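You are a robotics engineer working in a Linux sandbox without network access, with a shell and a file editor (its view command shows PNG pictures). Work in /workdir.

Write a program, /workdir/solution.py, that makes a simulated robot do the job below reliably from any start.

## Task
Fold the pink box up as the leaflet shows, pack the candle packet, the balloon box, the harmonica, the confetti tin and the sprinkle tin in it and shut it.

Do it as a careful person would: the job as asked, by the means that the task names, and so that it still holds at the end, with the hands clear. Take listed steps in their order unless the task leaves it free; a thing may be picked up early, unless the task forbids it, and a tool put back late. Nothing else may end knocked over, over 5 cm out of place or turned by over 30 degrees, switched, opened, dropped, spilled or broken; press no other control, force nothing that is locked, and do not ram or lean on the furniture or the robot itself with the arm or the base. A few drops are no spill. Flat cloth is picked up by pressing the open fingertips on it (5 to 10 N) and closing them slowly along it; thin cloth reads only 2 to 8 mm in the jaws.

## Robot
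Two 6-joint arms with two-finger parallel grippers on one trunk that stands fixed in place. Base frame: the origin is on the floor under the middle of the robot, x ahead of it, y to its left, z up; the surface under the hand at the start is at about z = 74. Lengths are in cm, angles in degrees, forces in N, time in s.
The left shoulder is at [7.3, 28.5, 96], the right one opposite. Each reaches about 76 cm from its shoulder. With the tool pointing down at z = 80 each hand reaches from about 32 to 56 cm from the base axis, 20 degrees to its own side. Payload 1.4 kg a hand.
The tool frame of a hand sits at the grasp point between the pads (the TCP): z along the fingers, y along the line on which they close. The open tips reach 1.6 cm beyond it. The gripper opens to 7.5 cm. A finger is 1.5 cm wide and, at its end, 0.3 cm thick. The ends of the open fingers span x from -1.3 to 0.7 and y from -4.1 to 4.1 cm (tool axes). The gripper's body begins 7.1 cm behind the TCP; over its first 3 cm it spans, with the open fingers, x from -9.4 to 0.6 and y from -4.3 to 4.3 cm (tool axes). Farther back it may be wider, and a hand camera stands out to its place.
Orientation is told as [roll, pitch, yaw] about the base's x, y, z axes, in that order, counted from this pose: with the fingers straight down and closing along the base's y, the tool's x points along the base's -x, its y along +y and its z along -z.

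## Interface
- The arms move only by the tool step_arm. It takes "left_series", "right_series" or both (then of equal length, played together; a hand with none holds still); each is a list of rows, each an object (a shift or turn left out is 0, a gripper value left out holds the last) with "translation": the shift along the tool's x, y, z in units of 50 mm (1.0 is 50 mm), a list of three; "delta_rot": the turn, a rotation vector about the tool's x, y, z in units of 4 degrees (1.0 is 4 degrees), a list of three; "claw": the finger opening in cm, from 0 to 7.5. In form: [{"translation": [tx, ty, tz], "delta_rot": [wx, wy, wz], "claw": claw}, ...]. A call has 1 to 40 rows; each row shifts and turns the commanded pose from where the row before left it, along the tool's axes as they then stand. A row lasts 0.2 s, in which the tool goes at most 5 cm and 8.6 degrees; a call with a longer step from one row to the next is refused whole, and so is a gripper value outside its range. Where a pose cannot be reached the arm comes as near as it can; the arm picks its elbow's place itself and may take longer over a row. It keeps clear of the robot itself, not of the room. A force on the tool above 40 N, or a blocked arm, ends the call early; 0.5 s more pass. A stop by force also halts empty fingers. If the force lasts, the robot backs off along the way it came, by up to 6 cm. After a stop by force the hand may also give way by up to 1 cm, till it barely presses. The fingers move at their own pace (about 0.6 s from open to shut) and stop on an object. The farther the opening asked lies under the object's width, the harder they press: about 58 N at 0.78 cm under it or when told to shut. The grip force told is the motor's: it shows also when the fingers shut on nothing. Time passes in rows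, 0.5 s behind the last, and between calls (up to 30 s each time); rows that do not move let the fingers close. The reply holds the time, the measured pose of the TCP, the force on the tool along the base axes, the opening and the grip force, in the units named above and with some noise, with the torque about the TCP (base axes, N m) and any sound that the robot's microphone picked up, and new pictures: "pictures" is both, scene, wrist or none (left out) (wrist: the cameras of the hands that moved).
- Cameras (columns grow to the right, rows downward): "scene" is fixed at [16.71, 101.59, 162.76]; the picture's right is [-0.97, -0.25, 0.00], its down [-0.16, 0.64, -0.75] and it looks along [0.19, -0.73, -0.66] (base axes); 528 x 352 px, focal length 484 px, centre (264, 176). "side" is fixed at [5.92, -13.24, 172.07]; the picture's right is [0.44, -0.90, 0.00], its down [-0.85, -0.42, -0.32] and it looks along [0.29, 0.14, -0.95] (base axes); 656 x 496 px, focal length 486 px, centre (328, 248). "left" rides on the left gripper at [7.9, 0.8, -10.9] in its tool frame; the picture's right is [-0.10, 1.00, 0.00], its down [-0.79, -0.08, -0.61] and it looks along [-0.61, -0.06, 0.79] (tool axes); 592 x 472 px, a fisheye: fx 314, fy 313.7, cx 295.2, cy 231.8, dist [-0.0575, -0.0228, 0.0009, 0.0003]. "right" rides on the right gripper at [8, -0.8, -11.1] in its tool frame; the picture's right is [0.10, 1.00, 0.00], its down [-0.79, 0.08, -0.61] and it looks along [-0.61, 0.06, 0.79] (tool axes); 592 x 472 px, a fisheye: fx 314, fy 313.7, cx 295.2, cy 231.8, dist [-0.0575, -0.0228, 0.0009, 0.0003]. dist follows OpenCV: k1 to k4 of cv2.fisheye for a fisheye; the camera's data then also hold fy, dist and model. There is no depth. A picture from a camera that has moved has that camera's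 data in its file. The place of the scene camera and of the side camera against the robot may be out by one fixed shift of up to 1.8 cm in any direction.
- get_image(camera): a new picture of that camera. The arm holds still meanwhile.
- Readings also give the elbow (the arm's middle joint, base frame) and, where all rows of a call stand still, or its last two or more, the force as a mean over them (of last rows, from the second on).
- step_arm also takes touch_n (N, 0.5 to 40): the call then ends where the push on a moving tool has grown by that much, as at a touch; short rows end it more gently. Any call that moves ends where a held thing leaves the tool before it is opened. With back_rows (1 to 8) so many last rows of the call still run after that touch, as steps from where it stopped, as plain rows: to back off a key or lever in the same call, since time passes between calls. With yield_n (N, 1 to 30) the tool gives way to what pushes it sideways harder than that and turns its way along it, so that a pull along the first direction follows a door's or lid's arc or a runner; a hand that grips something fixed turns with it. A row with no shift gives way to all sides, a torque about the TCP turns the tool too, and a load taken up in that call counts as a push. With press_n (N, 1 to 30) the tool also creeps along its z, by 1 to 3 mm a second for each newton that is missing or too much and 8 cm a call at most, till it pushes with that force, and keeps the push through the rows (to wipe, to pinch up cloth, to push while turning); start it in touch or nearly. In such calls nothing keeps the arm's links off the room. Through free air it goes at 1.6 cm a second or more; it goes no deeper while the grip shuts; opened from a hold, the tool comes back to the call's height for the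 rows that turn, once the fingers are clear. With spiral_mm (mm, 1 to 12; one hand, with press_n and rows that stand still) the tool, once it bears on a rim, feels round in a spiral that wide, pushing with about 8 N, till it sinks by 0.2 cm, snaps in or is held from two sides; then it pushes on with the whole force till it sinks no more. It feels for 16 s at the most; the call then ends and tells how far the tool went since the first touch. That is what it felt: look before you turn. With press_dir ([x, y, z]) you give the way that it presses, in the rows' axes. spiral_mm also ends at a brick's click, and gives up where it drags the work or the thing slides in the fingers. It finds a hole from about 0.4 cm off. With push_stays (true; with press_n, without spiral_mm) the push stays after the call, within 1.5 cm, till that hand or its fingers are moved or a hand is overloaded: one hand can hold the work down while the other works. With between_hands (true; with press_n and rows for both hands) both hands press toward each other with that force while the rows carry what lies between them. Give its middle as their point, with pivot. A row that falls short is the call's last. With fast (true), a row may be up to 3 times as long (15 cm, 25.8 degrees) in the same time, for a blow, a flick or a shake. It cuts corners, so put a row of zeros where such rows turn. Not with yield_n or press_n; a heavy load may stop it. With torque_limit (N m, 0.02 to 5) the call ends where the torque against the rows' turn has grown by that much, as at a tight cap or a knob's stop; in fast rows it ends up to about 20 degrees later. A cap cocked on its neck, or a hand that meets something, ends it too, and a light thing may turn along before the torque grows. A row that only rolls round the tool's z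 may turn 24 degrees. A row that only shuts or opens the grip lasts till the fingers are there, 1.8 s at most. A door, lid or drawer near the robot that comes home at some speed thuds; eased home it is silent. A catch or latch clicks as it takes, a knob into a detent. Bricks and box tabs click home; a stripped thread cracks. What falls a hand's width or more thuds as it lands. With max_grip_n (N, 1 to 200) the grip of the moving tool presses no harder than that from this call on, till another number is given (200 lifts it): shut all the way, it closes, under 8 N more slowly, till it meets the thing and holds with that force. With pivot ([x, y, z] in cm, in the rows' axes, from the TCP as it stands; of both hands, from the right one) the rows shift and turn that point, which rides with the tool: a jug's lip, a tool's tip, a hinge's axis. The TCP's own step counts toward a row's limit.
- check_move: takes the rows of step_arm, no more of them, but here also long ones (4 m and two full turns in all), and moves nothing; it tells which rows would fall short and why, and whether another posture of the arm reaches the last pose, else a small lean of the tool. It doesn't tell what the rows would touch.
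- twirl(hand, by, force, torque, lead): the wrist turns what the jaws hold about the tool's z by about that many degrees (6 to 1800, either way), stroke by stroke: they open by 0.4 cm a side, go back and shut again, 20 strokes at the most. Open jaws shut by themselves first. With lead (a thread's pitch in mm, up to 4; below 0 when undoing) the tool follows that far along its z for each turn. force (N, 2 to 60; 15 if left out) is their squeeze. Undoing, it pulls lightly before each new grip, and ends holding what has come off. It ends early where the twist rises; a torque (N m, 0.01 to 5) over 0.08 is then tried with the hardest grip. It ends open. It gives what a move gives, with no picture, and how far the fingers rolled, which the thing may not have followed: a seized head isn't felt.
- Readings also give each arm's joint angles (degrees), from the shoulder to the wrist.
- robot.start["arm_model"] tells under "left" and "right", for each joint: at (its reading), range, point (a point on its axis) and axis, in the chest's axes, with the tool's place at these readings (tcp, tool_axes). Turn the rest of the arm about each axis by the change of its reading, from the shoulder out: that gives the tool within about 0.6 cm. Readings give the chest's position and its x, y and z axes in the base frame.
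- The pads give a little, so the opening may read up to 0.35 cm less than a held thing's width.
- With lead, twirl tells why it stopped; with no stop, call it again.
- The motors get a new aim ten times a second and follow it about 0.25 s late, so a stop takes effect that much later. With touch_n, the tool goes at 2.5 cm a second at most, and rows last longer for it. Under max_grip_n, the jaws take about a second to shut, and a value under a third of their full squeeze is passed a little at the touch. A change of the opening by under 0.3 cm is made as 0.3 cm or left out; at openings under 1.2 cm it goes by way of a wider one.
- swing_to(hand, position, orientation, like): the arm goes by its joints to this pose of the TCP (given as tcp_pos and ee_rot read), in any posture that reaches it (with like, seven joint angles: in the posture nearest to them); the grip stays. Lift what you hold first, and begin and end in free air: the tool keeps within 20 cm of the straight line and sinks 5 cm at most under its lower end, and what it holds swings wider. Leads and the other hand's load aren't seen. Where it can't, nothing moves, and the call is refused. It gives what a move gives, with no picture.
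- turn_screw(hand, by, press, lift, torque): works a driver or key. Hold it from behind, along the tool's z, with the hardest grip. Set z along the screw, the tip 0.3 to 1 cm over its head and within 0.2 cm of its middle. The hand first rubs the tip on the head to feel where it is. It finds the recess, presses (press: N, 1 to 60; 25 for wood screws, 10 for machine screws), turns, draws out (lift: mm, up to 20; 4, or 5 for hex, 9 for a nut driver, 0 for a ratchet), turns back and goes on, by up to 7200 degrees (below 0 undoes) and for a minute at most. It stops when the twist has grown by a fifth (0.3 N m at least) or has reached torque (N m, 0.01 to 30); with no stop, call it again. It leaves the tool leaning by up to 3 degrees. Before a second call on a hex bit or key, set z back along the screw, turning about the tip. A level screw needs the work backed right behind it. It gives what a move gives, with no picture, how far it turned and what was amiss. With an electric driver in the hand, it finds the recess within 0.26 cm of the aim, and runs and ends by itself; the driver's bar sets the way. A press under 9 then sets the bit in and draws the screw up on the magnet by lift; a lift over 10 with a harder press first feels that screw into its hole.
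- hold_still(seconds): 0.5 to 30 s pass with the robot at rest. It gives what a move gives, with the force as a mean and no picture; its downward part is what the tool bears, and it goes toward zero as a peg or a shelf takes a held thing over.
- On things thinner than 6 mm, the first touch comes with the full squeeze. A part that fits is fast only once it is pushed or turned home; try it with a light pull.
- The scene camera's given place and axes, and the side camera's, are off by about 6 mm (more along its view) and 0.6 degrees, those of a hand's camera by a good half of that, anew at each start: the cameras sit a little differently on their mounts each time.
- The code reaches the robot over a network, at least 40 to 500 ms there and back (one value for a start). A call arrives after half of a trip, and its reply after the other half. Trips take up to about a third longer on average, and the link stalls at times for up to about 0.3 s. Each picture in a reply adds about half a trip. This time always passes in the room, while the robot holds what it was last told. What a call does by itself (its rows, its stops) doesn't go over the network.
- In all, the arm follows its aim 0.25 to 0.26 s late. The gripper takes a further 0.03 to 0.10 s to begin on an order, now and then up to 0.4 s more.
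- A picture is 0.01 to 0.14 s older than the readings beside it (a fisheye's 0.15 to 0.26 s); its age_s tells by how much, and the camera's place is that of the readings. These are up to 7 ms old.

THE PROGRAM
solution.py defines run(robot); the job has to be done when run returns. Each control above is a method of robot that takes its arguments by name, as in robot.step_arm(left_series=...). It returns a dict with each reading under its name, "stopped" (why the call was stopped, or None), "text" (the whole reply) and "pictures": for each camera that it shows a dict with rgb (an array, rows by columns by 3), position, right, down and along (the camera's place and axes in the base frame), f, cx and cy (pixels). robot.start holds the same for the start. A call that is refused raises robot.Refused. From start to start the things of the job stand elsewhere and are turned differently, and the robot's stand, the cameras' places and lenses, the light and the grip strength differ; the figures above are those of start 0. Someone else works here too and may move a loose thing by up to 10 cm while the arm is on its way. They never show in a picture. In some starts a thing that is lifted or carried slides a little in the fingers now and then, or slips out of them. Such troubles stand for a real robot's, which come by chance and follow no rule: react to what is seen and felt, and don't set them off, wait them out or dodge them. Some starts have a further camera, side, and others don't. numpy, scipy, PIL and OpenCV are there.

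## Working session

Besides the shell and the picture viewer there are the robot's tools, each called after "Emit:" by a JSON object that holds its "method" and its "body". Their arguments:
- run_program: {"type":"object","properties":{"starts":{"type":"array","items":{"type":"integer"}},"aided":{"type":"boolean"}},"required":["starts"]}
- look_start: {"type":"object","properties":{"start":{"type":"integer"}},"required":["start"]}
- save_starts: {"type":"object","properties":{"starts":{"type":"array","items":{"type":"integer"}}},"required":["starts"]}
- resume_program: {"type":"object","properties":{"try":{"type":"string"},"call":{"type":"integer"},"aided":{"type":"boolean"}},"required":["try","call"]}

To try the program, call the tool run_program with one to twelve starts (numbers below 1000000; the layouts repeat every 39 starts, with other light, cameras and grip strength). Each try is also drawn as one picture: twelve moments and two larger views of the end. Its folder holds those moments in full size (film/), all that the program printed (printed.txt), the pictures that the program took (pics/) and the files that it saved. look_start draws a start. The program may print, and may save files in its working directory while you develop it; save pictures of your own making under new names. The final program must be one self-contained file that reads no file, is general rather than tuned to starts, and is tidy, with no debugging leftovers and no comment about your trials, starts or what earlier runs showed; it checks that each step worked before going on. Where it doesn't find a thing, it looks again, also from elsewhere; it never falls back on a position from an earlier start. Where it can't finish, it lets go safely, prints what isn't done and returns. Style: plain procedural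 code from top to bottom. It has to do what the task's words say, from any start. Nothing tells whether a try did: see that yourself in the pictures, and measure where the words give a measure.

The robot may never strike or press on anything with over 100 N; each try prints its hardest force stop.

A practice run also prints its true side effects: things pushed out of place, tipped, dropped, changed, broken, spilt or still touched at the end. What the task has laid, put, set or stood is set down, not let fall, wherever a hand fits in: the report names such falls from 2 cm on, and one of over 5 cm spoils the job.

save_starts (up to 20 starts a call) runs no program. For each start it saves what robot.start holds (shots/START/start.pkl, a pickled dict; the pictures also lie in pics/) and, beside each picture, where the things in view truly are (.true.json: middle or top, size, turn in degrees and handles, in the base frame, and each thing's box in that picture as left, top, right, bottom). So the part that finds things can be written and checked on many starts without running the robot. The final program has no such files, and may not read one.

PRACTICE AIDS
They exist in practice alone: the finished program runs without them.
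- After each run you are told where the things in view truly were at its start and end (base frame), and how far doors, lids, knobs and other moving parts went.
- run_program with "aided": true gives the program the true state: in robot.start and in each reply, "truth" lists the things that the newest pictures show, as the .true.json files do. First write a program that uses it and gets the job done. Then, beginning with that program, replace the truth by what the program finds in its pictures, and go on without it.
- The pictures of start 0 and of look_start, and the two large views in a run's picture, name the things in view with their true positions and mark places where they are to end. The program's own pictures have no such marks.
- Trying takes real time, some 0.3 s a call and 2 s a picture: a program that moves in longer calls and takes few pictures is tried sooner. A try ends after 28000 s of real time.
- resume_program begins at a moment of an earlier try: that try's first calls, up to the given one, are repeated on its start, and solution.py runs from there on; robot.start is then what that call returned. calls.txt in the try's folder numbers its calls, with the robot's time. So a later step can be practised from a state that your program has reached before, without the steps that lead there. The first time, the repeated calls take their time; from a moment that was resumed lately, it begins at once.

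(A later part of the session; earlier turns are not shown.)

```bash
cd /workdir && cat src/3_see.py
```

```text
# ---------------------------------------------------------------- seeing

SEEN_TIPS = np.array([[.62, -3.9, 1.55], [.62, 3.9, 1.55]])
DOUBT = (1, 1, .2, .6, .6, 3)        # how far the camera may be from where it is thought to be, against the box
TEAL = np.array([.77, 1., .955])
AROUND = np.array([(cos(a), sin(a)) for a in np.arange(0, 360, 11.25)])
MAP_CORNER, MAP_SIZE = np.array([10., -48.]), (72, 110)


def project(picture, camera, points):
    x, y, z = np.moveaxis(put(inv(camera), points), -1, 0)
    if picture.get('model') == 'fisheye':
        radius = np.hypot(x, y) + 1e-9
        t = np.minimum(np.arctan2(radius, z), 1.45)
        scale = t * np.polyval([*picture['dist'][::-1], 1], t * t) / radius
    else:
        scale = 1 / np.maximum(z, 1e-3)
    return np.stack([picture['cx'] + picture['f'] * x * scale,
                     picture['cy'] + picture.get('fy', picture['f']) * y * scale], -1)


def camera_of(picture):
    u, _, v = np.linalg.svd(np.array([picture['right'], picture['down'], picture['along']], float).T)
    return frame(u @ v, picture['position'])


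def eye(hand):
    return where(hand) @ arm[hand]['mount']


def coloured(picture, hand):
    """Adds to a picture how pink it is and its hues: red and blue against green, and the brightness against the table's."""
    smooth = cv2.GaussianBlur(picture['rgb'].astype(np.float32), (0, 0), .8) + 4
    teal = (smooth[..., 1] > 1.13 * smooth[..., 0]) & (smooth[..., 1] > 45)
    if teal.mean() > .08:
        arm[hand]['white'] = np.median(smooth[teal], 0) / TEAL
    red, green, blue = np.moveaxis(smooth / arm[hand].get('white', 110), -1, 0)
    picture = {**picture, 'pink': 110 * (red - green), 'teal': teal.astype(np.float32),
               'hues': np.dstack([np.log(red / green), np.log(blue / green), (red + green + blue) / 3]).astype(np.float32)}
    picture['clear'] = clear_view(picture, hand)
    picture['evidence'] = np.clip(np.minimum(np.log(red / green) - .19, np.log(blue / green) + .13) / .08, -1, 1) * picture['clear']
    picture['soft'] = cv2.GaussianBlur(picture['evidence'], (0, 0), 3)
    return picture


def take(hand):
    return coloured(robot.get_image(camera=hand)['pictures'][hand], hand)


def from_above(picture, camera, image, z, step):
    """An image of a picture laid onto the level z; its rows run along x and its columns along y."""
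    x, y = np.meshgrid(*(np.arange(a, a + size, step) for a, size in zip(MAP_CORNER, MAP_SIZE)), indexing='ij')
    pixels = project(picture, camera, np.dstack([x, y, np.full(x.shape, z)])).astype(np.float32)
    return cv2.remap(image, pixels, None, cv2.INTER_LINEAR)


def clear_view(picture, hand):
    """Where a picture shows the scene, and not the robot's hands or the dark round the lens."""
    rows, columns = np.indices(picture['pink'].shape)
    mask = (np.hypot(columns - picture['cx'], rows - picture['cy']) < 285).astype(np.uint8)
    finger = np.array([(.65, 0, 1.8), (.65, .35, 1.7), (.65, 2.7, -5.6), (.65, 2.3, -7.8), (-4.3, 0, -4.8)]) + [0, opening(hand) / 2, 0]
    body = np.array([(.65, 0, -6.2), (.65, 4.2, -6.2), (.65, 4.2, -9.3), (.65, 2.3, -11.5), (.65, -2.3, -11.5)])
    parts = [put(where(hand), part * [1, side, 1]) for part in (finger, body) for side in (1, -1)]
    tips = [(-.5, side * (opening(other(hand)) / 2 + y), z) for side in (1, -1) for y, z in ((.3, .5), (1, -2), (1.5, -5))]
    ball = np.concatenate([np.roll(at_height(AROUND, 0), k, 1) for k in range(3)])
    for centre, radius in zip(np.r_[balls(other(hand), true_joints(other(hand))), put(where(other(hand)), tips)],
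                              np.r_[RADII + .6, [1.3, 2.2, 3.2] * 2]):
        if put(inv(eye(hand)), centre)[2] > radius / 2:
            parts.append(centre + radius * ball)
    for part in parts:
        cv2.fillPoly(mask, [cv2.convexHull(project(picture, eye(hand), part).astype(np.int32))], 0)
    return cv2.erode(mask, np.ones((7, 7), np.uint8))


def draw(picture, camera, angles):
    """The model as a camera in the box's frame sees it: where it is pink, and the pixels and visibility of its strips."""
    poses = np.array(list(folded(angles).values()))
    corners = placed(poses, STRIPS, OWNER)
    pixels, middle = project(picture, camera, corners), corners.mean(1)
    facing = (np.einsum('nij,nj->ni', poses[OWNER, :3, :3], FACING) * (camera[:3, 3] - middle)).sum(1) > 0
    visible = ~(TUCKED & (angles.get('inner', 0) > 80))
    mask, fixed = np.zeros(picture['pink'].shape, np.uint8), np.round(16 * pixels).astype(np.int32)
    for k, T in enumerate(poses):
        viewer, local = put(inv(T), camera[:3, 3]), put(inv(T), middle)
        share = (THICK / 2 - viewer[2]) / (local[:, 2] - viewer[2] + 1e-9)
        visible &= (share < 0) | (share > .985) | (panel_at(viewer + share[:, None] * (local - viewer)) != k)
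        for corner in (0, 3):
            cv2.fillPoly(mask, [fixed[(OWNER == k) & (FACING[:, 2] == 0), corner]], 1, shift=4)
    for strip in fixed[CUT & facing & visible]:
        cv2.fillConvexPoly(mask, strip, 0, shift=4)
    return mask, pixels, visible


def expected_edges(picture, camera, angles):
    """The model's borders between pink and not pink in clear view: flat points, their panels, pixels and normals."""
    mask, pixels, visible = draw(picture, camera, angles)
    points, owner = np.r_[STRIPS[:, :2].mean(1), STRIPS[:, 2:].mean(1)], np.r_[OWNER, OWNER]
    ends = np.r_[pixels[:, :2], pixels[:, 2:]]
    pixels, tangent = ends.mean(1), ends[:, 1] - ends[:, 0]
    length = np.linalg.norm(tangent, axis=1)
    normal = tangent[:, ::-1] * [1, -1] / (length[:, None] + 1e-9)
    ahead, behind = (sample(mask, pixels + d * normal, 0) for d in (1.6, -1.6))
    normal[ahead > behind] *= -1
    good = (ahead != behind) & (sample(mask, pixels + 3.2 * normal, 0) == 0) & (sample(picture['clear'], pixels, 0) > 0)
    good &= np.r_[visible, visible] & (length > 2)
    return points[good], owner[good], pixels[good], normal[good]


def sample(image, pixels, order=1):
    return map_coordinates(image, [pixels[..., 1], pixels[..., 0]], order=order)


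def find_edges(picture, camera, angles, width):
    """The expected borders that the picture shows within width pixels, as they are found there, and how many were expected."""
    points, owner, pixels, normal = expected_edges(picture, camera, angles)
    steps = np.arange(-width - 3, width + 3.01, .5)
    across = pixels[:, None] + steps[None, :, None] * normal[:, None]
    value, sure = sample(picture['pink'], across), sample(picture['evidence'], across)
    drop = (value[:, :-4] - value[:, 4:])[:, 3:-3]
    edge = (sure[:, :-10] > .3) & (np.minimum(sure[:, 8:-2], sure[:, 10:]) < -.1) & (drop > 5)
    edge[:, 1:-1] &= (drop[:, 1:-1] >= drop[:, :-2]) & (drop[:, 1:-1] >= drop[:, 2:])
    rank = (edge * np.minimum(drop, 15) / (1 + (steps[5:-5] / width) ** 2))[:, 1:-1]
    i, k = np.arange(len(points)), rank.argmax(1) + 1
    bend = np.minimum(drop[i, k - 1] - 2 * drop[i, k] + drop[i, k + 1], -1e-3)
    offset = steps[k + 5] + .5 * np.clip(.5 * (drop[i, k - 1] - drop[i, k + 1]) / bend, -1, 1)
    good = rank.max(1, initial=0) > 0
    return (points[good], owner[good], (pixels + offset[:, None] * normal)[good], normal[good]), len(points)


def misfit(picture, camera, angles, found):
    points, owner, pixels, normal = found
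    return ((project(picture, camera, placed(np.array(list(folded(angles).values())), points, owner)) - pixels) * normal).sum(1)


def fit_edges(picture, camera, angles, loose, widths, doubt):
    """Lays the model's borders on the picture's by moving the camera and the loose creases, each as far as it is in doubt.

    Returns the camera, the angles, the borders found, and how many of the expected ones fit and do not fit.
    """
    def state(x):
        R = rz(x[5]) @ turn([*x[3:5], 0]) @ camera[:3, :3]
        return frame(R, camera[:3, 3] + x[:3]), {**angles, **{name: angles.get(name, 0.) + by for name, by in zip(loose, x[6:])}}

    doubt = np.r_[doubt, list(loose.values())]
    x = np.zeros(len(doubt))
    for width in widths:
        found, expected = find_edges(picture, *state(x), width)
        error = misfit(picture, *state(x), found)
        slopes = np.array([misfit(picture, *state(x + by), found) - error for by in np.eye(len(x)) / 50]).T * 50
        step = np.zeros(len(x))
        for _ in range(8):
            weight = 1 / (1 + ((error + slopes @ step) / max(1, width / 3)) ** 2) / max(3, width)
            step = -np.linalg.solve(slopes.T * weight @ slopes + np.diag(doubt ** -2.), slopes.T * weight @ error + x / doubt ** 2)
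        x = x + step
    hits = np.sum(np.abs(error + slopes @ step) < 1.5)
    return *state(x), found, hits, expected - hits


def agreement(picture, camera, angles):
    return float(picture['evidence'][draw(picture, camera, angles)[0] > 0].sum())


def slide(picture, camera, angles, reach):
    """The camera's pose after a search for how far the box has slid and turned."""
    points, owner, _, normal = (part[::3] for part in expected_edges(picture, camera, angles))
    points = placed(np.array(list(folded(angles).values())), points, owner)
    steps = np.arange(-reach, reach + .1, .4)
    shifts, fits = np.array([(x, y, 0) for x in steps for y in steps]), []
    for yaw in 3.5 * steps:
        pixels = project(picture, camera, points @ rz(yaw).T + shifts[:, None])
        score = np.minimum(sample(picture['soft'], pixels - 5 * normal, 0), -sample(picture['soft'], pixels + 5 * normal, 0)).clip(0).sum(1)
        score -= np.hypot(np.linalg.norm(shifts, axis=1), yaw / 4)
        fits.append((score.max(), inv(frame(rz(yaw), shifts[score.argmax()])) @ camera))
    return max(fits, key=lambda fit: fit[0])[1]


def scan(picture, camera, angles, names):
    """The angles, with those of one or two creases set as they agree best with the picture."""
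    trials = [dict(zip(names, values)) for values in product(np.arange(0, 121, 4. * len(names)), repeat=len(names))]
    return {**angles, **max(trials, key=lambda trial: agreement(picture, camera, {**angles, **trial})
                            - 2 * sum(abs(a - angle(name)) for name, a in trial.items()))}


def fit_box(picture, camera, names, or_else):
    """Camera and angles, when the named creases may have been folded to any angle, and the counts of borders that fit and do not."""
    def merit(fit):
        return fit[3] - .7 * fit[4] - .1 * sum(abs(fit[1].get(name, 0) - angle(name)) for name in names)

    loose = {name: 20 if name in names else .3 if name in LOCKED and angle('inner') > 80 else 3
             for name in PANELS if name in names or abs(angle(name)) > 4}
    guesses = [world['angles']] + [{**world['angles'], **angles} for angles in or_else]
    if names:
        guesses += [scan(picture, camera, world['angles'], names[:2])] + [{**world['angles'], names[0]: a} for a in range(8, 100, 15)]
    fits = [fit_edges(picture, slide(picture, camera, angles, 3.2), angles, loose, (8, 5, 3), DOUBT) for angles in guesses]
    camera, angles, *_ = max(fits, key=merit)
    for name in names:
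        fits.append(fit_edges(picture, camera, scan(picture, camera, angles, [name]), loose, (5, 3, 3), DOUBT))
        camera, angles, *_ = max(fits, key=merit)
    camera, angles, _, hits, misses = fit_edges(picture, camera, angles, loose, (3, 3), DOUBT)
    return camera, angles, hits, misses


def look(hand, *names, or_else=()):
    """Finds anew where the box is and how far the named creases are folded; or_else lists other states that it may be in.

    Where the picture is not as expected, the hand looks again from higher up and searches more widely.
    """
    send()
    names, claw = ['top' if name == 'hood' else name for name in names], arm[hand]['claw']
    for again, least in enumerate((1.2, 1., .7)):
        if again:
            go(hand, above(hand, arm[hand]['aim'], 5), claw=7.5)
            send(rest=2)
        picture, boxes = take(hand), [world['box']]
        if again:
            boxes.append(match_box(picture, eye(hand), world['box'], range(-40, 41, 4))[1])
        camera, angles, hits, misses = max((fit_box(picture, inv(box) @ eye(hand), names, or_else) for box in boxes),
                                           key=lambda fit: fit[2] - .7 * fit[3])
        world['quality'] = hits, misses
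        if hits > max(35, least * misses):
            break
    else:
        raise Trouble('the box does not look as it should')
    if again:
        go(hand, claw=claw, rows=3)
    tips, box = put(where(hand), [0, 0, 1.6]), eye(hand) @ inv(camera)
    box = at(rz(yaw_of(box)), tips, put(inv(box), tips))
    world.update(box=frame(box[:3, :3], [*box[:2, 3], TABLE]), angles=angles)


def tip_pixels(picture, hand):
    """Where the tips of the open fingers show in their own camera."""
    bright, tips = cv2.GaussianBlur(picture['rgb'].astype(np.float32).max(2), (0, 0), .7), []
    for x, y in np.round(project(picture, arm[hand]['given mount'], SEEN_TIPS)).astype(int):
        patch = cv2.resize(bright[y - 24:y + 40, x - 32:x + 32], None, fx=4, fy=4, interpolation=cv2.INTER_CUBIC)
        dark = patch < (np.percentile(patch[200:], 15) + np.median(patch[:120])) / 2
        count, labels, stats, _ = cv2.connectedComponentsWithStats(dark.astype(np.uint8))
        if count < 2:
            return None
        v, u = np.nonzero(labels == 1 + stats[1:, 4].argmax())
        top = v < v.min() + 12
        tips.append([x - 32.5 + (u[top].mean() + .5) / 4, y - 24.5 + (v[top].mean() + .5) / 4])
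    return np.array(tips)


def calibrate():
    """Fits the joints' offsets, the cameras' mounts and the places of the box to all survey pictures."""
    def unpack(x):
        arms = {hand: (part[:6], arm[hand]['given mount'] @ frame(turn(part[9:]), part[6:9]))
                for hand, part in zip(HANDS, x[:24].reshape(2, 12))}
        return arms, [T @ frame(rz(yaw), [dx, dy, 0]) for T, (dx, dy, yaw) in zip(world['places'], x[24:].reshape(-1, 3))]

    def errors(x):
        arms, places = unpack(x)
        parts = [x[:24] / np.tile([2, 2, 2, 2, 2, 3, .3, .3, .3, .4, .4, .4], 2), x[24:] / 10]
        for hand, place, q, points, pixels, normal in world['shots']:
            camera = inv(places[place]) @ pose_of(hand, q + arms[hand][0]) @ arms[hand][1]
            parts.append(((project(arm[hand]['lens'], camera, points) - pixels) * normal).sum(1) / 6)
        for hand in HANDS:
            if arm[hand]['tips']:
                parts.append((project(arm[hand]['lens'], arms[hand][1], SEEN_TIPS) - np.median(arm[hand]['tips'], 0)).ravel() / .7)
        return np.concatenate(parts)

    arms, world['places'] = unpack(least_squares(errors, np.zeros(24 + 3 * len(world['places']))).x)
    world['box'] = world['places'][-1]
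    for hand in HANDS:
        a = arm[hand]
        q = joints_of(hand, a['aim']) - a['offset']
        a['offset'], a['mount'] = arms[hand]
        a['aim'] = pose_of(hand, q + a['offset'])


VIEWS = [(2, 3, 14, 0, 0, 0), (0, 0, 9, 10, 25, 55), (3, 8, 10, 30, -25, -55),
         (0, -5, 8, 0, -25, 50), (2, 2, 9, 35, 20, -20), (-3, 3, 9, 5, 10, -65)]


def survey(hand, views=VIEWS):
    """Pictures the box from several postures and calibrates the arm on it."""
    for x, y, z, lean, tilt, spin in views:
        place = put(world['box'], [x, y, z])
        out = (place - shoulder(hand)) * [1, 1, 0]
        place -= out * (1 - np.clip(np.linalg.norm(out), 28, 50) / np.linalg.norm(out))
        poses = [frame(tool(bearing(hand, place), more, tilt, spin), place) for more in range(lean, 60, 5)]
        pose = next((T for T in poses if ease(hand, T) > 6), None)
        if pose is None:
            continue
        route(hand, pose, 7.5)
        send(rest=2)
        picture = take(hand)
        tips = tip_pixels(picture, hand)
        if tips is not None:
            arm[hand]['tips'].append(tips)
        camera = slide(picture, inv(world['box']) @ eye(hand), world['angles'], 4.)
        loose = {name: 2 for name in PANELS if abs(angle(name)) > 4}
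        _, angles, (points, owner, pixels, normal), hits, misses = fit_edges(picture, camera, world['angles'], loose,
                                                                             (20, 14, 8, 5, 3, 3), (1.5, 1.5, 1.5, 3, 3, 3))
        if hits > max(70, 1.5 * misses):
            points = placed(np.array(list(folded(angles).values())), points, owner)
            world['shots'].append((hand, len(world['places']) - 1, true_joints(hand) - arm[hand]['offset'],
                                   points[::2], pixels[::2], normal[::2]))
            calibrate()
    aside(hand)
    if sum(shot[0] == hand for shot in world['shots']) < 3:
        raise Trouble(f'the {hand} hand has not seen enough of the blank')


def overview(hand, x, y, lean):
    """A picture from high above a place."""
    place = np.array([x, y, TABLE + 19])
    poses = [at(tool(bearing(hand, place), more), place) for more in range(lean, 60, 4)]
    route(hand, next((T for T in poses if ease(hand, T) > 3), poses[0]), 7.5)
    send(rest=2)
    return take(hand)


def match_box(picture, camera, box, turns):
    """Lays the model, turned by each of some angles, over the picture; returns how well it fits at best and where."""
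    step, half, fits = .5, 56, []
    seen = np.pad(from_above(picture, camera, picture['evidence'], TABLE, step), half)
    poses = folded(world['angles'])
    for by in turns:
        T, model = box @ frame(rz(by)), np.zeros((2 * half + 1, 2 * half + 1), np.uint8)
        for name, panel in PANELS.items():
            rays = put(T @ poses[name], at_height(panel[3], THICK)) - camera[:3, 3]
            shadow = camera[:2, 3] + rays[:, :2] * (TABLE - camera[2, 3]) / np.minimum(rays[:, 2:], -3)
            cv2.fillPoly(model, [np.round((shadow - box[:2, 3]) / step + half).astype(np.int32)[:, ::-1]], 1)
        rim = cv2.dilate(model, np.ones((13, 13), np.uint8)) - model
        score = cv2.matchTemplate(seen, model.astype(np.float32) - rim, cv2.TM_CCORR) / (model.sum() + rim.sum())
        cell = np.unravel_index(score.argmax(), score.shape)
        fits.append((score.max(), frame(T[:3, :3], [*(MAP_CORNER + step * np.array(cell)), TABLE])))
    return max(fits, key=lambda fit: fit[0])


def find_blank():
    """Finds the flat blank roughly, and again from right above it."""
    box = frame(p=[44, 20, TABLE])
    for x, y in ((32, 20), (30, 32), (42, 5), (45, 35)):
        score, box = match_box(overview('left', x, y, 15), eye('left'), frame(p=box[:3, 3]), range(-80, 81, 4))
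        if score > .3:
            picture = overview('left', max(25, box[0, 3] - 12), box[1, 3] + 4, 15)
            score, box = match_box(picture, eye('left'), frame(p=box[:3, 3]), range(-80, 81, 2))
        if score > .55:
            world.update(box=box, places=[box])
            return
    raise Unfinished('finding the blank')


def begin():
    world.update(now=robot.start, heard='')
    for hand in HANDS:
        picture = robot.start['pictures'][hand]
        mount = inv(pose_of(hand, read_joints(hand))) @ camera_of(picture)
        arm[hand].update({'offset': np.zeros(6), 'way': np.zeros(6), 'claw': opening(hand), 'mount': mount, 'given mount': mount, 'tips': [],
                          'lens': {key: value for key, value in picture.items() if key != 'rgb'}})
    for hand in HANDS:
        sync(hand)
```

```bash
cd /workdir && cat src/1_arm.py src/2_model.py
```

```text
"""Folds the pink mailer box from its flat blank, packs five party things into it and shuts it.

Lengths are in cm, angles in degrees, forces in N; poses are 4 x 4 matrices.
The box's frame lies under the middle of its floor, with x along the front wall and y toward the lid.
"""
from itertools import cycle, product

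import cv2
import numpy as np
from scipy.ndimage import map_coordinates
from scipy.optimize import least_squares
from scipy.spatial.transform import Rotation

HANDS = ('left', 'right')
SIGN = {'left': -1, 'right': 1}
TABLE = 74.0

robot = None
arm = {hand: {} for hand in HANDS}      # calibration, aim and queued rows of each arm
world = {'angles': {}, 'things': {}, 'shots': []}     # the latest reply and all that has been seen


class Trouble(Exception):
    """A move or a look went wrong; the step may be tried again."""


class Unfinished(Exception):
    """A step could not be done."""


# ---------------------------------------------------------------- geometry

def sin(a):
    return np.sin(np.radians(a))


def cos(a):
    return np.cos(np.radians(a))


def atan(y, x):
    return np.degrees(np.arctan2(y, x))


def rx(a):
    return np.array([[1, 0, 0], [0, cos(a), -sin(a)], [0, sin(a), cos(a)]])


def ry(a):
    return np.array([[cos(a), 0, sin(a)], [0, 1, 0], [-sin(a), 0, cos(a)]])


def rz(a):
    return np.array([[cos(a), -sin(a), 0], [sin(a), cos(a), 0], [0, 0, 1]])


def turn(vector):
    return cv2.Rodrigues(np.radians(np.array(vector, float)))[0]


def rotvec(R):
    return np.degrees(Rotation.from_matrix(R).as_rotvec())


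def frame(R=np.eye(3), p=(0, 0, 0)):
    T = np.eye(4)
    T[:3, :3], T[:3, 3] = R, p
    return T


def inv(T):
    return frame(T[:3, :3].T, -T[:3, :3].T @ T[:3, 3])


def put(T, points):
    return np.asarray(points, float) @ T[:3, :3].T + T[:3, 3]


def shift(T, by):
    return frame(T[:3, :3], T[:3, 3] + by)


def at(R, place, point=(0, 0, 1.6)):
    """The pose with axes R that has its own point (the fingertips) at a place."""
    return frame(R, np.asarray(place, float) - R @ np.asarray(point, float))


def gap(A, B):
    return np.linalg.norm(A[:3, 3] - B[:3, 3]), np.linalg.norm(rotvec(A[:3, :3].T @ B[:3, :3]))


def blend(A, B, s, about=(0, 0, 1.6)):
    R = A[:3, :3] @ turn(s * rotvec(A[:3, :3].T @ B[:3, :3]))
    return at(R, (1 - s) * put(A, about) + s * put(B, about), about)


def yaw_of(T):
    return atan(T[1, 0], T[0, 0])


# ---------------------------------------------------------------- the arms

DOWN = np.diag([-1., 1., -1.])
FLANGE = np.array([[0, 0, 1.], [0, 1, 0], [-1, 0, 0]])
LIMITS = np.array([[-148, 173], [-88, 118], [2, 175], [-88, 88], [2, 178], [-118, 118.]])
STIFFNESS = np.radians([80, 80, 80, 10, 10, 10.])       # N m per degree
PLAY = np.array([.25, .75, .45, .38, .4, .4])           # how far friction lets a joint trail
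BACKLASH = np.array([-.15, -.05, 0, 0, -.05, -.05])
MOST_SAG = 12.5

# Forearm, wrist and hand as balls (x, y, z, radius); the last two are the fingers.
BALLS = [np.array([(x, 0, 5 + x / 24, 4.) for x in np.linspace(2, 24.5, 7)]),
         np.array([(7.4, 0, 5, 4.3), (3.5, 0, 3, 3.8), (7.4, 0, 0, 4.2)]),
         np.array([(-4.4, 0, -13, 3.5), (-4.4, 0, -10, 3.5),
                   *[(x, y, -8.5, 2.2) for x in (-7.5, -4.4, -1.3) for y in (-3, 3)],
                   (8, 0, -11.5, 2.5), (4, 0, -12, 1.5), (-2, 0, -4.5, 2.5), (-.7, 0, -1.5, 1.3)])]
RADII = np.concatenate([b[:, 3] for b in BALLS])


def other(hand):
    return HANDS[hand == 'left']


def shoulder(hand):
    return np.array([6., -30. * SIGN[hand], 96.])


def bearing(hand, place):
    return atan(place[1] - shoulder(hand)[1], place[0] - shoulder(hand)[0])


def links(hand, q):
    """Frames of forearm, wrist and tool, and a point on and the axis of each joint."""
    g = SIGN[hand]
    A = rz(g * q[0])
    B = A @ ry(q[1])
    C = B @ ry(q[2] - 90)
    D = C @ ry(q[3])
    E = D @ rz(-g * (q[4] - 90))
    F = E @ rx(g * q[5])
    p2 = shoulder(hand) + A @ [2, 0, 0]
    p3 = p2 + B @ [0, 0, 26.4]
    p4 = p3 + C @ [24.5, 0, 6.]
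    p5 = p4 + D @ [7.4, 0, 0]
    frames = [frame(C, p3), frame(D, p4), frame(F @ FLANGE, p5 + F @ [16.63, 0, -4.4])]
    axes = np.array([[0, 0, g], A[:, 1], A[:, 1], A[:, 1], -g * D[:, 2], g * E[:, 0]])
    return frames, np.array([shoulder(hand), p2, p3, p4, p5, p5]), axes


def pose_of(hand, q):
    return links(hand, q)[0][2]


def joints_of(hand, T):
    """Joint angles for a tool pose, or None where it is too far."""
    g = SIGN[hand]
    F = T[:3, :3] @ FLANGE.T
    wrist = T[:3, 3] - F @ [16.63, 0, -4.4] - shoulder(hand)
    swing = atan(wrist[1], wrist[0])
    G = rz(-swing) @ F
    side = np.degrees(np.arcsin(np.clip(G[1, 0], -1, 1)))
    pitch = (atan(-G[2, 0], G[0, 0]) + 100) % 360 - 100
    X = (ry(pitch) @ rz(side)).T @ G
    u = np.hypot(wrist[0], wrist[1]) - 2 - 7.4 * cos(pitch)
    v = wrist[2] + 7.4 * sin(pitch)
    upper, fore = 26.4, np.hypot(24.5, 6)
    c = (u * u + v * v - upper ** 2 - fore ** 2) / (2 * upper * fore)
    if abs(c) > 1:
        return None
    elbow = np.degrees(np.arccos(c))
    q2 = atan(u, v) - atan(fore * sin(elbow), upper + fore * c)
    q3 = elbow + atan(6, 24.5)
    return np.array([g * swing, q2, q3, pitch - q2 - q3 + 90, 90 - g * side, g * atan(X[2, 1], X[1, 1])])


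def margin(q):
    return -99 if q is None else float(np.min(np.minimum(q - LIMITS[:, 0], LIMITS[:, 1] - q)))


def balls(hand, q):
    return np.concatenate([put(T, b[:, :3]) for T, b in zip(links(hand, q)[0], BALLS)])


def clearance(hand, q):
    """Room between an arm and the other one."""
    A, B = balls(hand, q), balls(other(hand), joints_of(other(hand), arm[other(hand)]['aim']))
    return float((np.linalg.norm(A[:, None] - B[None], axis=2) - RADII[:, None] - RADII).min())


def trunk_room(hand, q):
    return (balls(hand, q - arm[hand]['offset'])[7:, 0] - RADII[7:]).min() - 17


def ease(hand, T):
    """How comfortably a hand takes a pose: below 0 it cannot, from 15 on it is at ease."""
    q = joints_of(hand, T)
    if q is None:
        return -99
    table_room = (balls(hand, q)[:-2, 2] - RADII[:-2]).min() - TABLE - .3
    return min(15, margin(q), q[2] - 25, 3 * clearance(hand, q), 6 * trunk_room(hand, q), 10 * table_room)


def choose(hand, poses, leans=(0, 15, 30, 38, -15, -30)):
    """The flip and lean of the hand at which all of poses(flip, lean) are easiest."""
    ways = [(flip, lean) for flip in (1, -1) for lean in leans]
    return max(ways, key=lambda way: min(ease(hand, T) for T in poses(*way)) - abs(way[1]) / 10)


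def tool(heading, lean=0, tilt=0, spin=0):
    return rz(heading) @ ry(-lean) @ rx(tilt) @ rz(spin) @ DOWN


def read_joints(hand):
    now = world['now']
    roll, pitch, yaw = now[hand + '_ee_rot']
    q = joints_of(hand, frame(rz(yaw) @ ry(pitch) @ rx(roll) @ DOWN, now[hand + '_tcp_pos']))
    coarse = np.delete(np.array(now[hand + '_joint angles'], float), 2)
    return q if q is not None and np.abs(q - coarse).max() < .5 else coarse


def true_joints(hand):
    return read_joints(hand) + arm[hand]['offset'] + BACKLASH * arm[hand]['way']


def where(hand):
    return pose_of(hand, true_joints(hand))


def opening(hand):
    return world['now'][hand + '_grip_width']


def friction(q):
    return np.array([.25, .42 + .45 * max(0, sin(q[1])), .45, .38, .4, .4])


def sag(hand, q, force, point):
    """The joints' deflection while a point of the tool exerts a force."""
    frames, points, axes = links(hand, q)
    return (axes * np.cross(put(frames[2], point) - points, force)).sum(1) / 100 / STIFFNESS


# ---------------------------------------------------------------- moving

def row_between(A, B):
    D = inv(A) @ B
    return {'translation': (D[:3, 3] / 5).tolist(), 'delta_rot': (rotvec(D[:3, :3]) / 4).tolist()}


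def rows_between(A, B, least=1):
    distance, angle = gap(A, B)
    count = max(least, int(max(distance / 4.9, angle / 8.4)) + 1)
    way = [blend(A, B, s, (0, 0, 0)) for s in np.linspace(0, 1, count + 1)]
    return [row_between(a, b) for a, b in zip(way, way[1:])]


def row_pose(row):
    return frame(turn(4 * np.array(row['delta_rot'])), 5 * np.array(row['translation']))


def still():
    return {'translation': [0., 0., 0.], 'delta_rot': [0., 0., 0.]}


def rest_here(hand):
    """Takes the place where the arm stands as its command."""
    arm[hand].update(command=pose_of(hand, read_joints(hand)), aim=where(hand), sag=np.zeros(6), lead=np.zeros(6), rows=[])


def sync(hand):
    """Gives the arm a command that is known exactly."""
    q = read_joints(hand)
    T = pose_of(hand, q)
    rest_here(hand)
    try:
        world['now'] = robot.swing_to(hand=hand, position=T[:3, 3].tolist(), like=np.insert(q, 2, 0).tolist(),
                                      orientation=Rotation.from_matrix(T[:3, :3] @ DOWN).as_euler('xyz', degrees=True).tolist())
    except robot.Refused:
        pass


def go(hand, T=None, push=(0, 0, 0), point=(0, 0, 1.6), claw=None, step=3., rows=1, joint=False, more=0):
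    """Queues rows that take a hand to T, where a point of it exerts the force push (None: the same as before).

    The joints are soft, so the command leads each one by its friction and by its sag under that force.
    In steps under 2 cm the fingers move along with the rows, else they start at once.
    """
    a = arm[hand]
    A = a['aim']
    T = A if T is None else T
    qa, qb = joints_of(hand, A), joints_of(hand, T)
    if margin(qb) < 0 or qa is None:
        raise Trouble(f'the {hand} hand cannot reach its aim')
    sag0, claw0, last = a['sag'], a['claw'], qa + a['sag']
    sag1 = more + (sag0 if push is None else sag(hand, qb, np.asarray(push, float), point))
    sag1 = sag1 / max(1, np.abs(sag1).max() / MOST_SAG)
    while trunk_room(hand, qb + sag1) < .5 < trunk_room(hand, qb):
        sag1 = .93 * sag1

    def between(s):
        return pose_of(hand, qa + (qb - qa) * s) if joint else blend(A, T, s)

    fine = [between(s) for s in np.linspace(0, 1, 9)]
    longest = max(max(d / step, t / 5.5) for d, t in map(gap, fine, fine[1:]))
    count = max(rows, int(np.ceil(8 * longest)), int(np.ceil(np.abs(sag1 - sag0).max() / 2.5)))
    shares = [i / count for i in range(1, count + 1)]
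    if step >= 2 and count >= 3:
        shares[-1:] = [1 - .4 / count, 1 - .1 / count, 1]
    for s in shares:
        q = joints_of(hand, between(s))
        if margin(q) < 0:
            raise Trouble(f'the {hand} hand cannot pass on its way')
        q = q + sag0 + (sag1 - sag0) * s
        a['lead'] = np.clip(a['lead'] + 6 * (q - last), -PLAY, PLAY)
        command = pose_of(hand, q - a['offset'] + a['lead'] / PLAY * (friction(q) - BACKLASH))
        a['rows'] += rows_between(a['command'], command)
        a['command'], last = command, q
        if claw is not None:
            a['rows'][-1]['claw'] = a['claw'] = float(np.clip(claw if step >= 2 else claw0 + (claw - claw0) * s, 0, 7.5))
    a.update(aim=T, sag=sag1, way=a['lead'] / PLAY)


def wait(hand, rows=1):
    arm[hand]['rows'] += [still() for _ in range(rows)]


def rejoin(hand, done, left):
    """Rows that lead back into a series which ended early."""
    command = arm[hand]['command']
    for row in left[::-1]:
        command = command @ inv(row_pose(row))
    rows = rows_between(pose_of(hand, read_joints(hand)), command, 4)
    claws = [row['claw'] for row in done if 'claw' in row]
    if claws:
        rows[-1]['claw'] = claws[-1]
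    return rows + left


def send(rest=1, may_stall=False, **options):
    """Plays the queued rows of both hands. After a stall that is allowed for, the way back to the command is queued."""
    queue = {hand: arm[hand]['rows'] for hand in HANDS if arm[hand]['rows']}
    for hand in queue:
        arm[hand]['rows'] = []
    for _ in range(12):
        if not queue:
            return
        count = max(map(len, queue.values())) + rest
        queue = {hand: rows + [still()] * (count - len(rows)) for hand, rows in queue.items()}
        try:
            world['now'] = robot.step_arm(**{hand + '_series': rows[:40] for hand, rows in queue.items()}, **options)
        except robot.Refused as why:
            raise Trouble(f'a move was refused: {why}')
        world['heard'] += str(world['now'].get('heard') or '')
        why = world['now']['stopped'] or next((str(v) for k, v in world['now'].items() if 'out of reach' in k), None)
        if not why:
            queue, rest = {hand: rows[40:] for hand, rows in queue.items() if count > 40}, 0
        elif 'left the tool' in why and not world.get('carrying'):
            done = int(why.split()[3])
            for hand in HANDS:
                if hand in queue or np.abs(arm[hand]['sag']).max() > .3:
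                    queue[hand] = rejoin(hand, queue.get(hand, [])[:done], queue.get(hand, [])[done:])
                else:
                    rest_here(hand)
        elif 'blocked' in why and may_stall:
            for hand in sorted(HANDS, key=lambda hand: hand in queue):
                send()
                arm[hand]['rows'] = rejoin(hand, [], [])
            return
        else:
            raise Trouble(why)
    raise Trouble('a move kept ending early')


def settle(hand):
    """Corrects each joint by its reading till the free fingertips are where they were sent."""
    send()
    a = arm[hand]
    for _ in range(3):
        if np.linalg.norm(put(where(hand), [0, 0, 1.6]) - put(a['aim'], [0, 0, 1.6])) < .15:
            return
        q, error, command = read_joints(hand), lack(hand), joints_of(hand, a['command'])
        if command is None:
            return
        large = np.abs(error) > [.08, .12, .12, .25, .25, .3]
        way = np.where(large, np.sign(error), a['way'])
        better = np.where((command - q) * error > 0, command + error, q + error + way * friction(q))
        T = pose_of(hand, np.where(large, better, command))
        a.update(rows=rows_between(a['command'], T), command=T, way=way, lead=way * PLAY)
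        send()


def lack(hand):
    return joints_of(hand, arm[hand]['aim']) - true_joints(hand)


def above(hand, T, rise):
    """T raised, leaning outward as far as the reach needs."""
    heading, place = bearing(hand, T[:3, 3]), put(T, [0, 0, 1.6]) + [0, 0, rise]
    for lean in range(0, 60, 3):
        U = at(rz(heading) @ ry(-lean) @ rz(-heading) @ T[:3, :3], place)
        q = joints_of(hand, U)
        if margin(q) > 3 and q[2] > 35:
            return U
    return shift(T, [0, 0, rise])


def lift_off(hand, rise=8):
    """Unloads a hand and raises it."""
    go(hand, step=1, rows=2)
    go(hand, above(hand, arm[hand]['aim'], rise))


def route(hand, T, claw=None):
    """Goes to T by the joints, bending the way round the other arm if need be."""
    qa, qb = joints_of(hand, arm[hand]['aim']), joints_of(hand, T)
    if qa is None or margin(qb) < 0:
        raise Trouble(f'the {hand} hand cannot reach its aim')
    ways = []
    for aside_by in (0, 5, 10, 15):
        for outward in (0, 7, 14):
            bulge = np.array([-aside_by, outward, -1.3 * outward, .3 * outward, 0, 0])
            way = [qa + (qb - qa) * s + bulge * min(1, 3 * s, 3 - 3 * s) for s in np.linspace(0, 1, 10)]
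            room = min(min(2.5, clearance(hand, q), trunk_room(hand, q), margin(q), q[2] - 20) for q in way[1:-1])
            ways.append((room - (aside_by + outward) / 100, way[3::3] if bulge.any() else way[-1:]))
    for q in max(ways, key=lambda way: way[0])[1]:
        go(hand, pose_of(hand, q), claw=claw, joint=True)


def hover(hand, T, claw=None, height=6.):
    """Brings a hand over the pose T, passing high enough over the box."""
    A = arm[hand]['aim']
    card = card_points()
    for level in np.arange(max(TABLE + 9, T[2, 3] + height), TABLE + 26, 3.):
        start, end = above(hand, A, level - A[2, 3]) if level > A[2, 3] + .5 else A, above(hand, T, level - T[2, 3])
        qa, qb = joints_of(hand, start), joints_of(hand, end)
        if qa is None or qb is None or min(room_over(card, hand, qa + (qb - qa) * s) for s in np.linspace(.1, .9, 9)) > .5:
            break
    if start is not A:
        go(hand, start)
    route(hand, end, claw)
    if level > T[2, 3] + height + 3:
        go(hand, above(hand, T, height))
    send()


def room_over(points, hand, q):
    """Room between a hand, its open fingers included, and some points."""
    tips = put(pose_of(hand, q), [(0, y, z) for y in (-4, 0, 4) for z in (.6, -2)])
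    centres, radii = np.r_[balls(hand, q)[7:], tips], np.r_[RADII[7:], np.ones(6)]
    return float((np.linalg.norm(centres[:, None] - points[None], axis=2) - radii[:, None]).min())


def aside(hand):
    """Takes a hand out of the other one's way."""
    place = np.array([32, -38 * SIGN[hand], TABLE + 18])
    hover(hand, frame(tool(bearing(hand, place)), place), height=0)


def recover():
    """Lets go and raises both hands after a move that went wrong."""
    world['carrying'] = False
    for hand in HANDS:
        rest_here(hand)
    for hand in HANDS:
        try:
            if arm[hand]['aim'][2, 3] < TABLE + 12:
                go(hand, claw=min(7.5, opening(hand) + 1.5))
                wait(hand, 2)
                go(hand, above(hand, arm[hand]['aim'], 8), step=1.5)
                send(max_grip_n=200)
        except Trouble:
            rest_here(hand)
        sync(hand)


def insist(what, done, action, tries=4):
    """Repeats an action till a look shows that it has worked."""
    for attempt in range(tries + 1):
        try:
            if done():
                return
            if attempt < tries:
                action()
        except Trouble as why:
            print(f'{what}: {why}')
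            recover()
    raise Unfinished(what)


# ---------------------------------------------------------------- the box

THICK = .26
WALL = 3.92


def mirrored(half):
    return half + [(-x, y) for x, y in half[::-1]]


# Each panel of the flat blank: the panel it hangs on, a point and the direction of its crease, its outline.
PANELS = {
    'base': (None, (0, 0), (1, 0), mirrored([(9.65, -6.65), (9.65, 6.65)])),
    'front': ('base', (0, -6.65), (-1, 0), mirrored([(9.75, -6.65), (9.75, -10.57)])),
    'top': ('front', (0, -10.57), (-1, 0), mirrored([(9.35, -10.57), (9.35, -11.24)])),
    'inner': ('top', (0, -11.24), (-1, 0),
              mirrored([(9.34, -11.24), (9.06, -14.92), (7.05, -14.92), (6.85, -15.23), (3.76, -15.23), (3.56, -14.92)])),
    'back': ('base', (0, 6.65), (1, 0), mirrored([(9.59, 6.65), (9.59, 10.57)])),
    'lid': ('back', (0, 10.57), (1, 0), mirrored([(9.2, 10.57), (9.2, 22.89)])),
    'flap': ('lid', (0, 22.89), (1, 0), mirrored([(8.6, 22.89), (7.46, 25.88)]))}
for sx, end in ((-1, 'L'), (1, 'R')):
    for name, parent, point, axis, outline in (
            ('side', 'base', (sx * 9.65, 0), (0, -sx), [(9.65, -6.33), (13.52, -6.33), (13.52, 6.33), (9.65, 6.33)]),
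            ('front ear', 'side' + end, (sx * 11.6, -6.33), (-1, 0),
             [(9.95, -6.33), (9.95, -11.33), (12.35, -11.33), (13.33, -9.36), (13.33, -6.33)]),
            ('back ear', 'side' + end, (sx * 11.6, 6.33), (1, 0), [(9.92, 6.33), (13.33, 6.33), (13.33, 8.94), (12.33, 10.94), (9.92, 10.94)]),
            ('wing', 'lid', (sx * 9.22, 17.5), (0, -sx), [(9.2, 11.05), (10.3, 11.6), (11.42, 12.94), (12.22, 14.6), (12.22, 21.), (9.2, 22.17)])):
        PANELS[name + end] = (parent, point, axis, [(sx * x, y) for x, y in outline])


LOCKED = {'front': 89, 'top': 90, 'inner': 89, 'sideL': 89, 'sideR': 89, 'front earL': 90, 'front earR': 90}


def angle(name):
    """How far a crease is folded; the hood is the wall top and the inner wall taken as one panel."""
    if name == 'hood':
        _, y, z = polar(.67, angle('top')) + polar(3.71, angle('top') + angle('inner'))
        return atan(z, y)
    return world['angles'].get(name, 0.)


def folded(angles):
    """For each panel the pose that takes it from the flat blank to its place, in the box's frame."""
    poses = {'base': np.eye(4)}
    for name, (parent, point, axis, _) in list(PANELS.items())[1:]:
        pivot = (*point, THICK / 2)
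        poses[name] = poses[parent] @ at(turn(np.array([*axis, 0]) * angles.get(name, 0.)), pivot, pivot)
    return poses


def crease(name, along=0.):
    """Frame of a crease: x along it, y out along the unfolded panel, z toward the inside."""
    parent, point, axis, _ = PANELS['top' if name == 'hood' else name]
    axes = np.c_[[*axis, 0.], [-axis[1], axis[0], 0], [0, 0, 1]]
    return world['box'] @ folded(world['angles'])[parent] @ frame(axes, [*point, THICK / 2]) @ frame(p=[along, 0, 0])


def polar(radius, degrees, off=0.):
    """A point of a crease's cross-section; off is its distance from the outer face of a panel at that angle."""
    return np.array([0, radius * cos(degrees) + off * sin(degrees), radius * sin(degrees) - off * cos(degrees)])


def outline_points(outline, spacing):
    """Points round an outline, anticlockwise, its corners among them."""
    corners = np.array(outline)
    if cv2.contourArea(corners.astype(np.float32), oriented=True) < 0:
        corners = corners[::-1]
    return np.concatenate([np.linspace(a, b, max(1, int(np.linalg.norm(b - a) / spacing)), endpoint=False)
                           for a, b in zip(corners, np.roll(corners, -1, 0))])


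def at_height(points, z):
    return np.c_[points, np.full(len(points), z)]


def panel_at(points):
    """The number of the panel at points of the flat blank, or -1."""
    cells = np.clip(20 * points[:, :2] + 600.5, 0, 1199).astype(int)
    return PLAN[cells[:, 1], cells[:, 0]]


def hangs_on(name, names):
    return name is not None and (name in names or hangs_on(PANELS[name][0], names))


def placed(poses, points, owner):
    """Points of the flat blank, each taken along with its panel."""
    return np.einsum('nij,n...j->n...i', poses[owner, :3], np.insert(points, 3, 1, -1))


def make_strips():
    """The narrow faces all round the panels, and the two slots, cut into short strips: corners, normal and panel of each."""
    strips = []
    for k, (_, _, _, outline) in enumerate(PANELS.values()):
        rim = outline_points(outline, .45)
        for a, b in zip(rim, np.roll(rim, -1, 0)):
            normal = np.array([b[1] - a[1], a[0] - b[0], 0]) / np.linalg.norm(b - a)
            strips.append(([(*a, 0), (*b, 0), (*b, THICK), (*a, THICK)], normal, k))
    for sx in (-1, 1):
        quads = [[(x, -5.75), (x + .365, -5.75), (x + .365, -6.2), (x, -6.2)] for x in np.linspace(3.5, 7.15, 10, endpoint=False)]
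        for quad in quads + [np.roll(quads[k], 1, 0) for k in (0, 0, -1, -1)]:
            strips.append((at_height(np.array(quad) * [sx, 1], THICK), (0, 0, 1), 0))
    return map(np.array, zip(*strips))


PLAN = np.full((1200, 1200), -1, np.int16)
for number, panel in enumerate(PANELS.values()):
    cv2.fillPoly(PLAN, [np.round(20 * np.array(panel[3]) + 600).astype(np.int32)], number)
STRIPS, FACING, OWNER = make_strips()
TUCKED = (FACING[:, 2] > 0) | np.isin(OWNER, [k for k, name in enumerate(PANELS) if name.startswith('front ear')])
CUT = (panel_at(STRIPS.mean(1) + .08 * FACING) < 0) | (FACING[:, 2] > 0)


def card_points(box=None):
    """Points all over the box as it now stands."""
    points = []
    for name, T in folded(world['angles']).items():
        rim = outline_points(PANELS[name][3], 1.2)
        shares = (1, .66, .33) if name == 'lid' else (1,)
        points += [put(T, at_height(rim.mean(0) + s * (rim - rim.mean(0)), THICK)) for s in shares]
    return put(world['box'] if box is None else box, np.concatenate(points))
```

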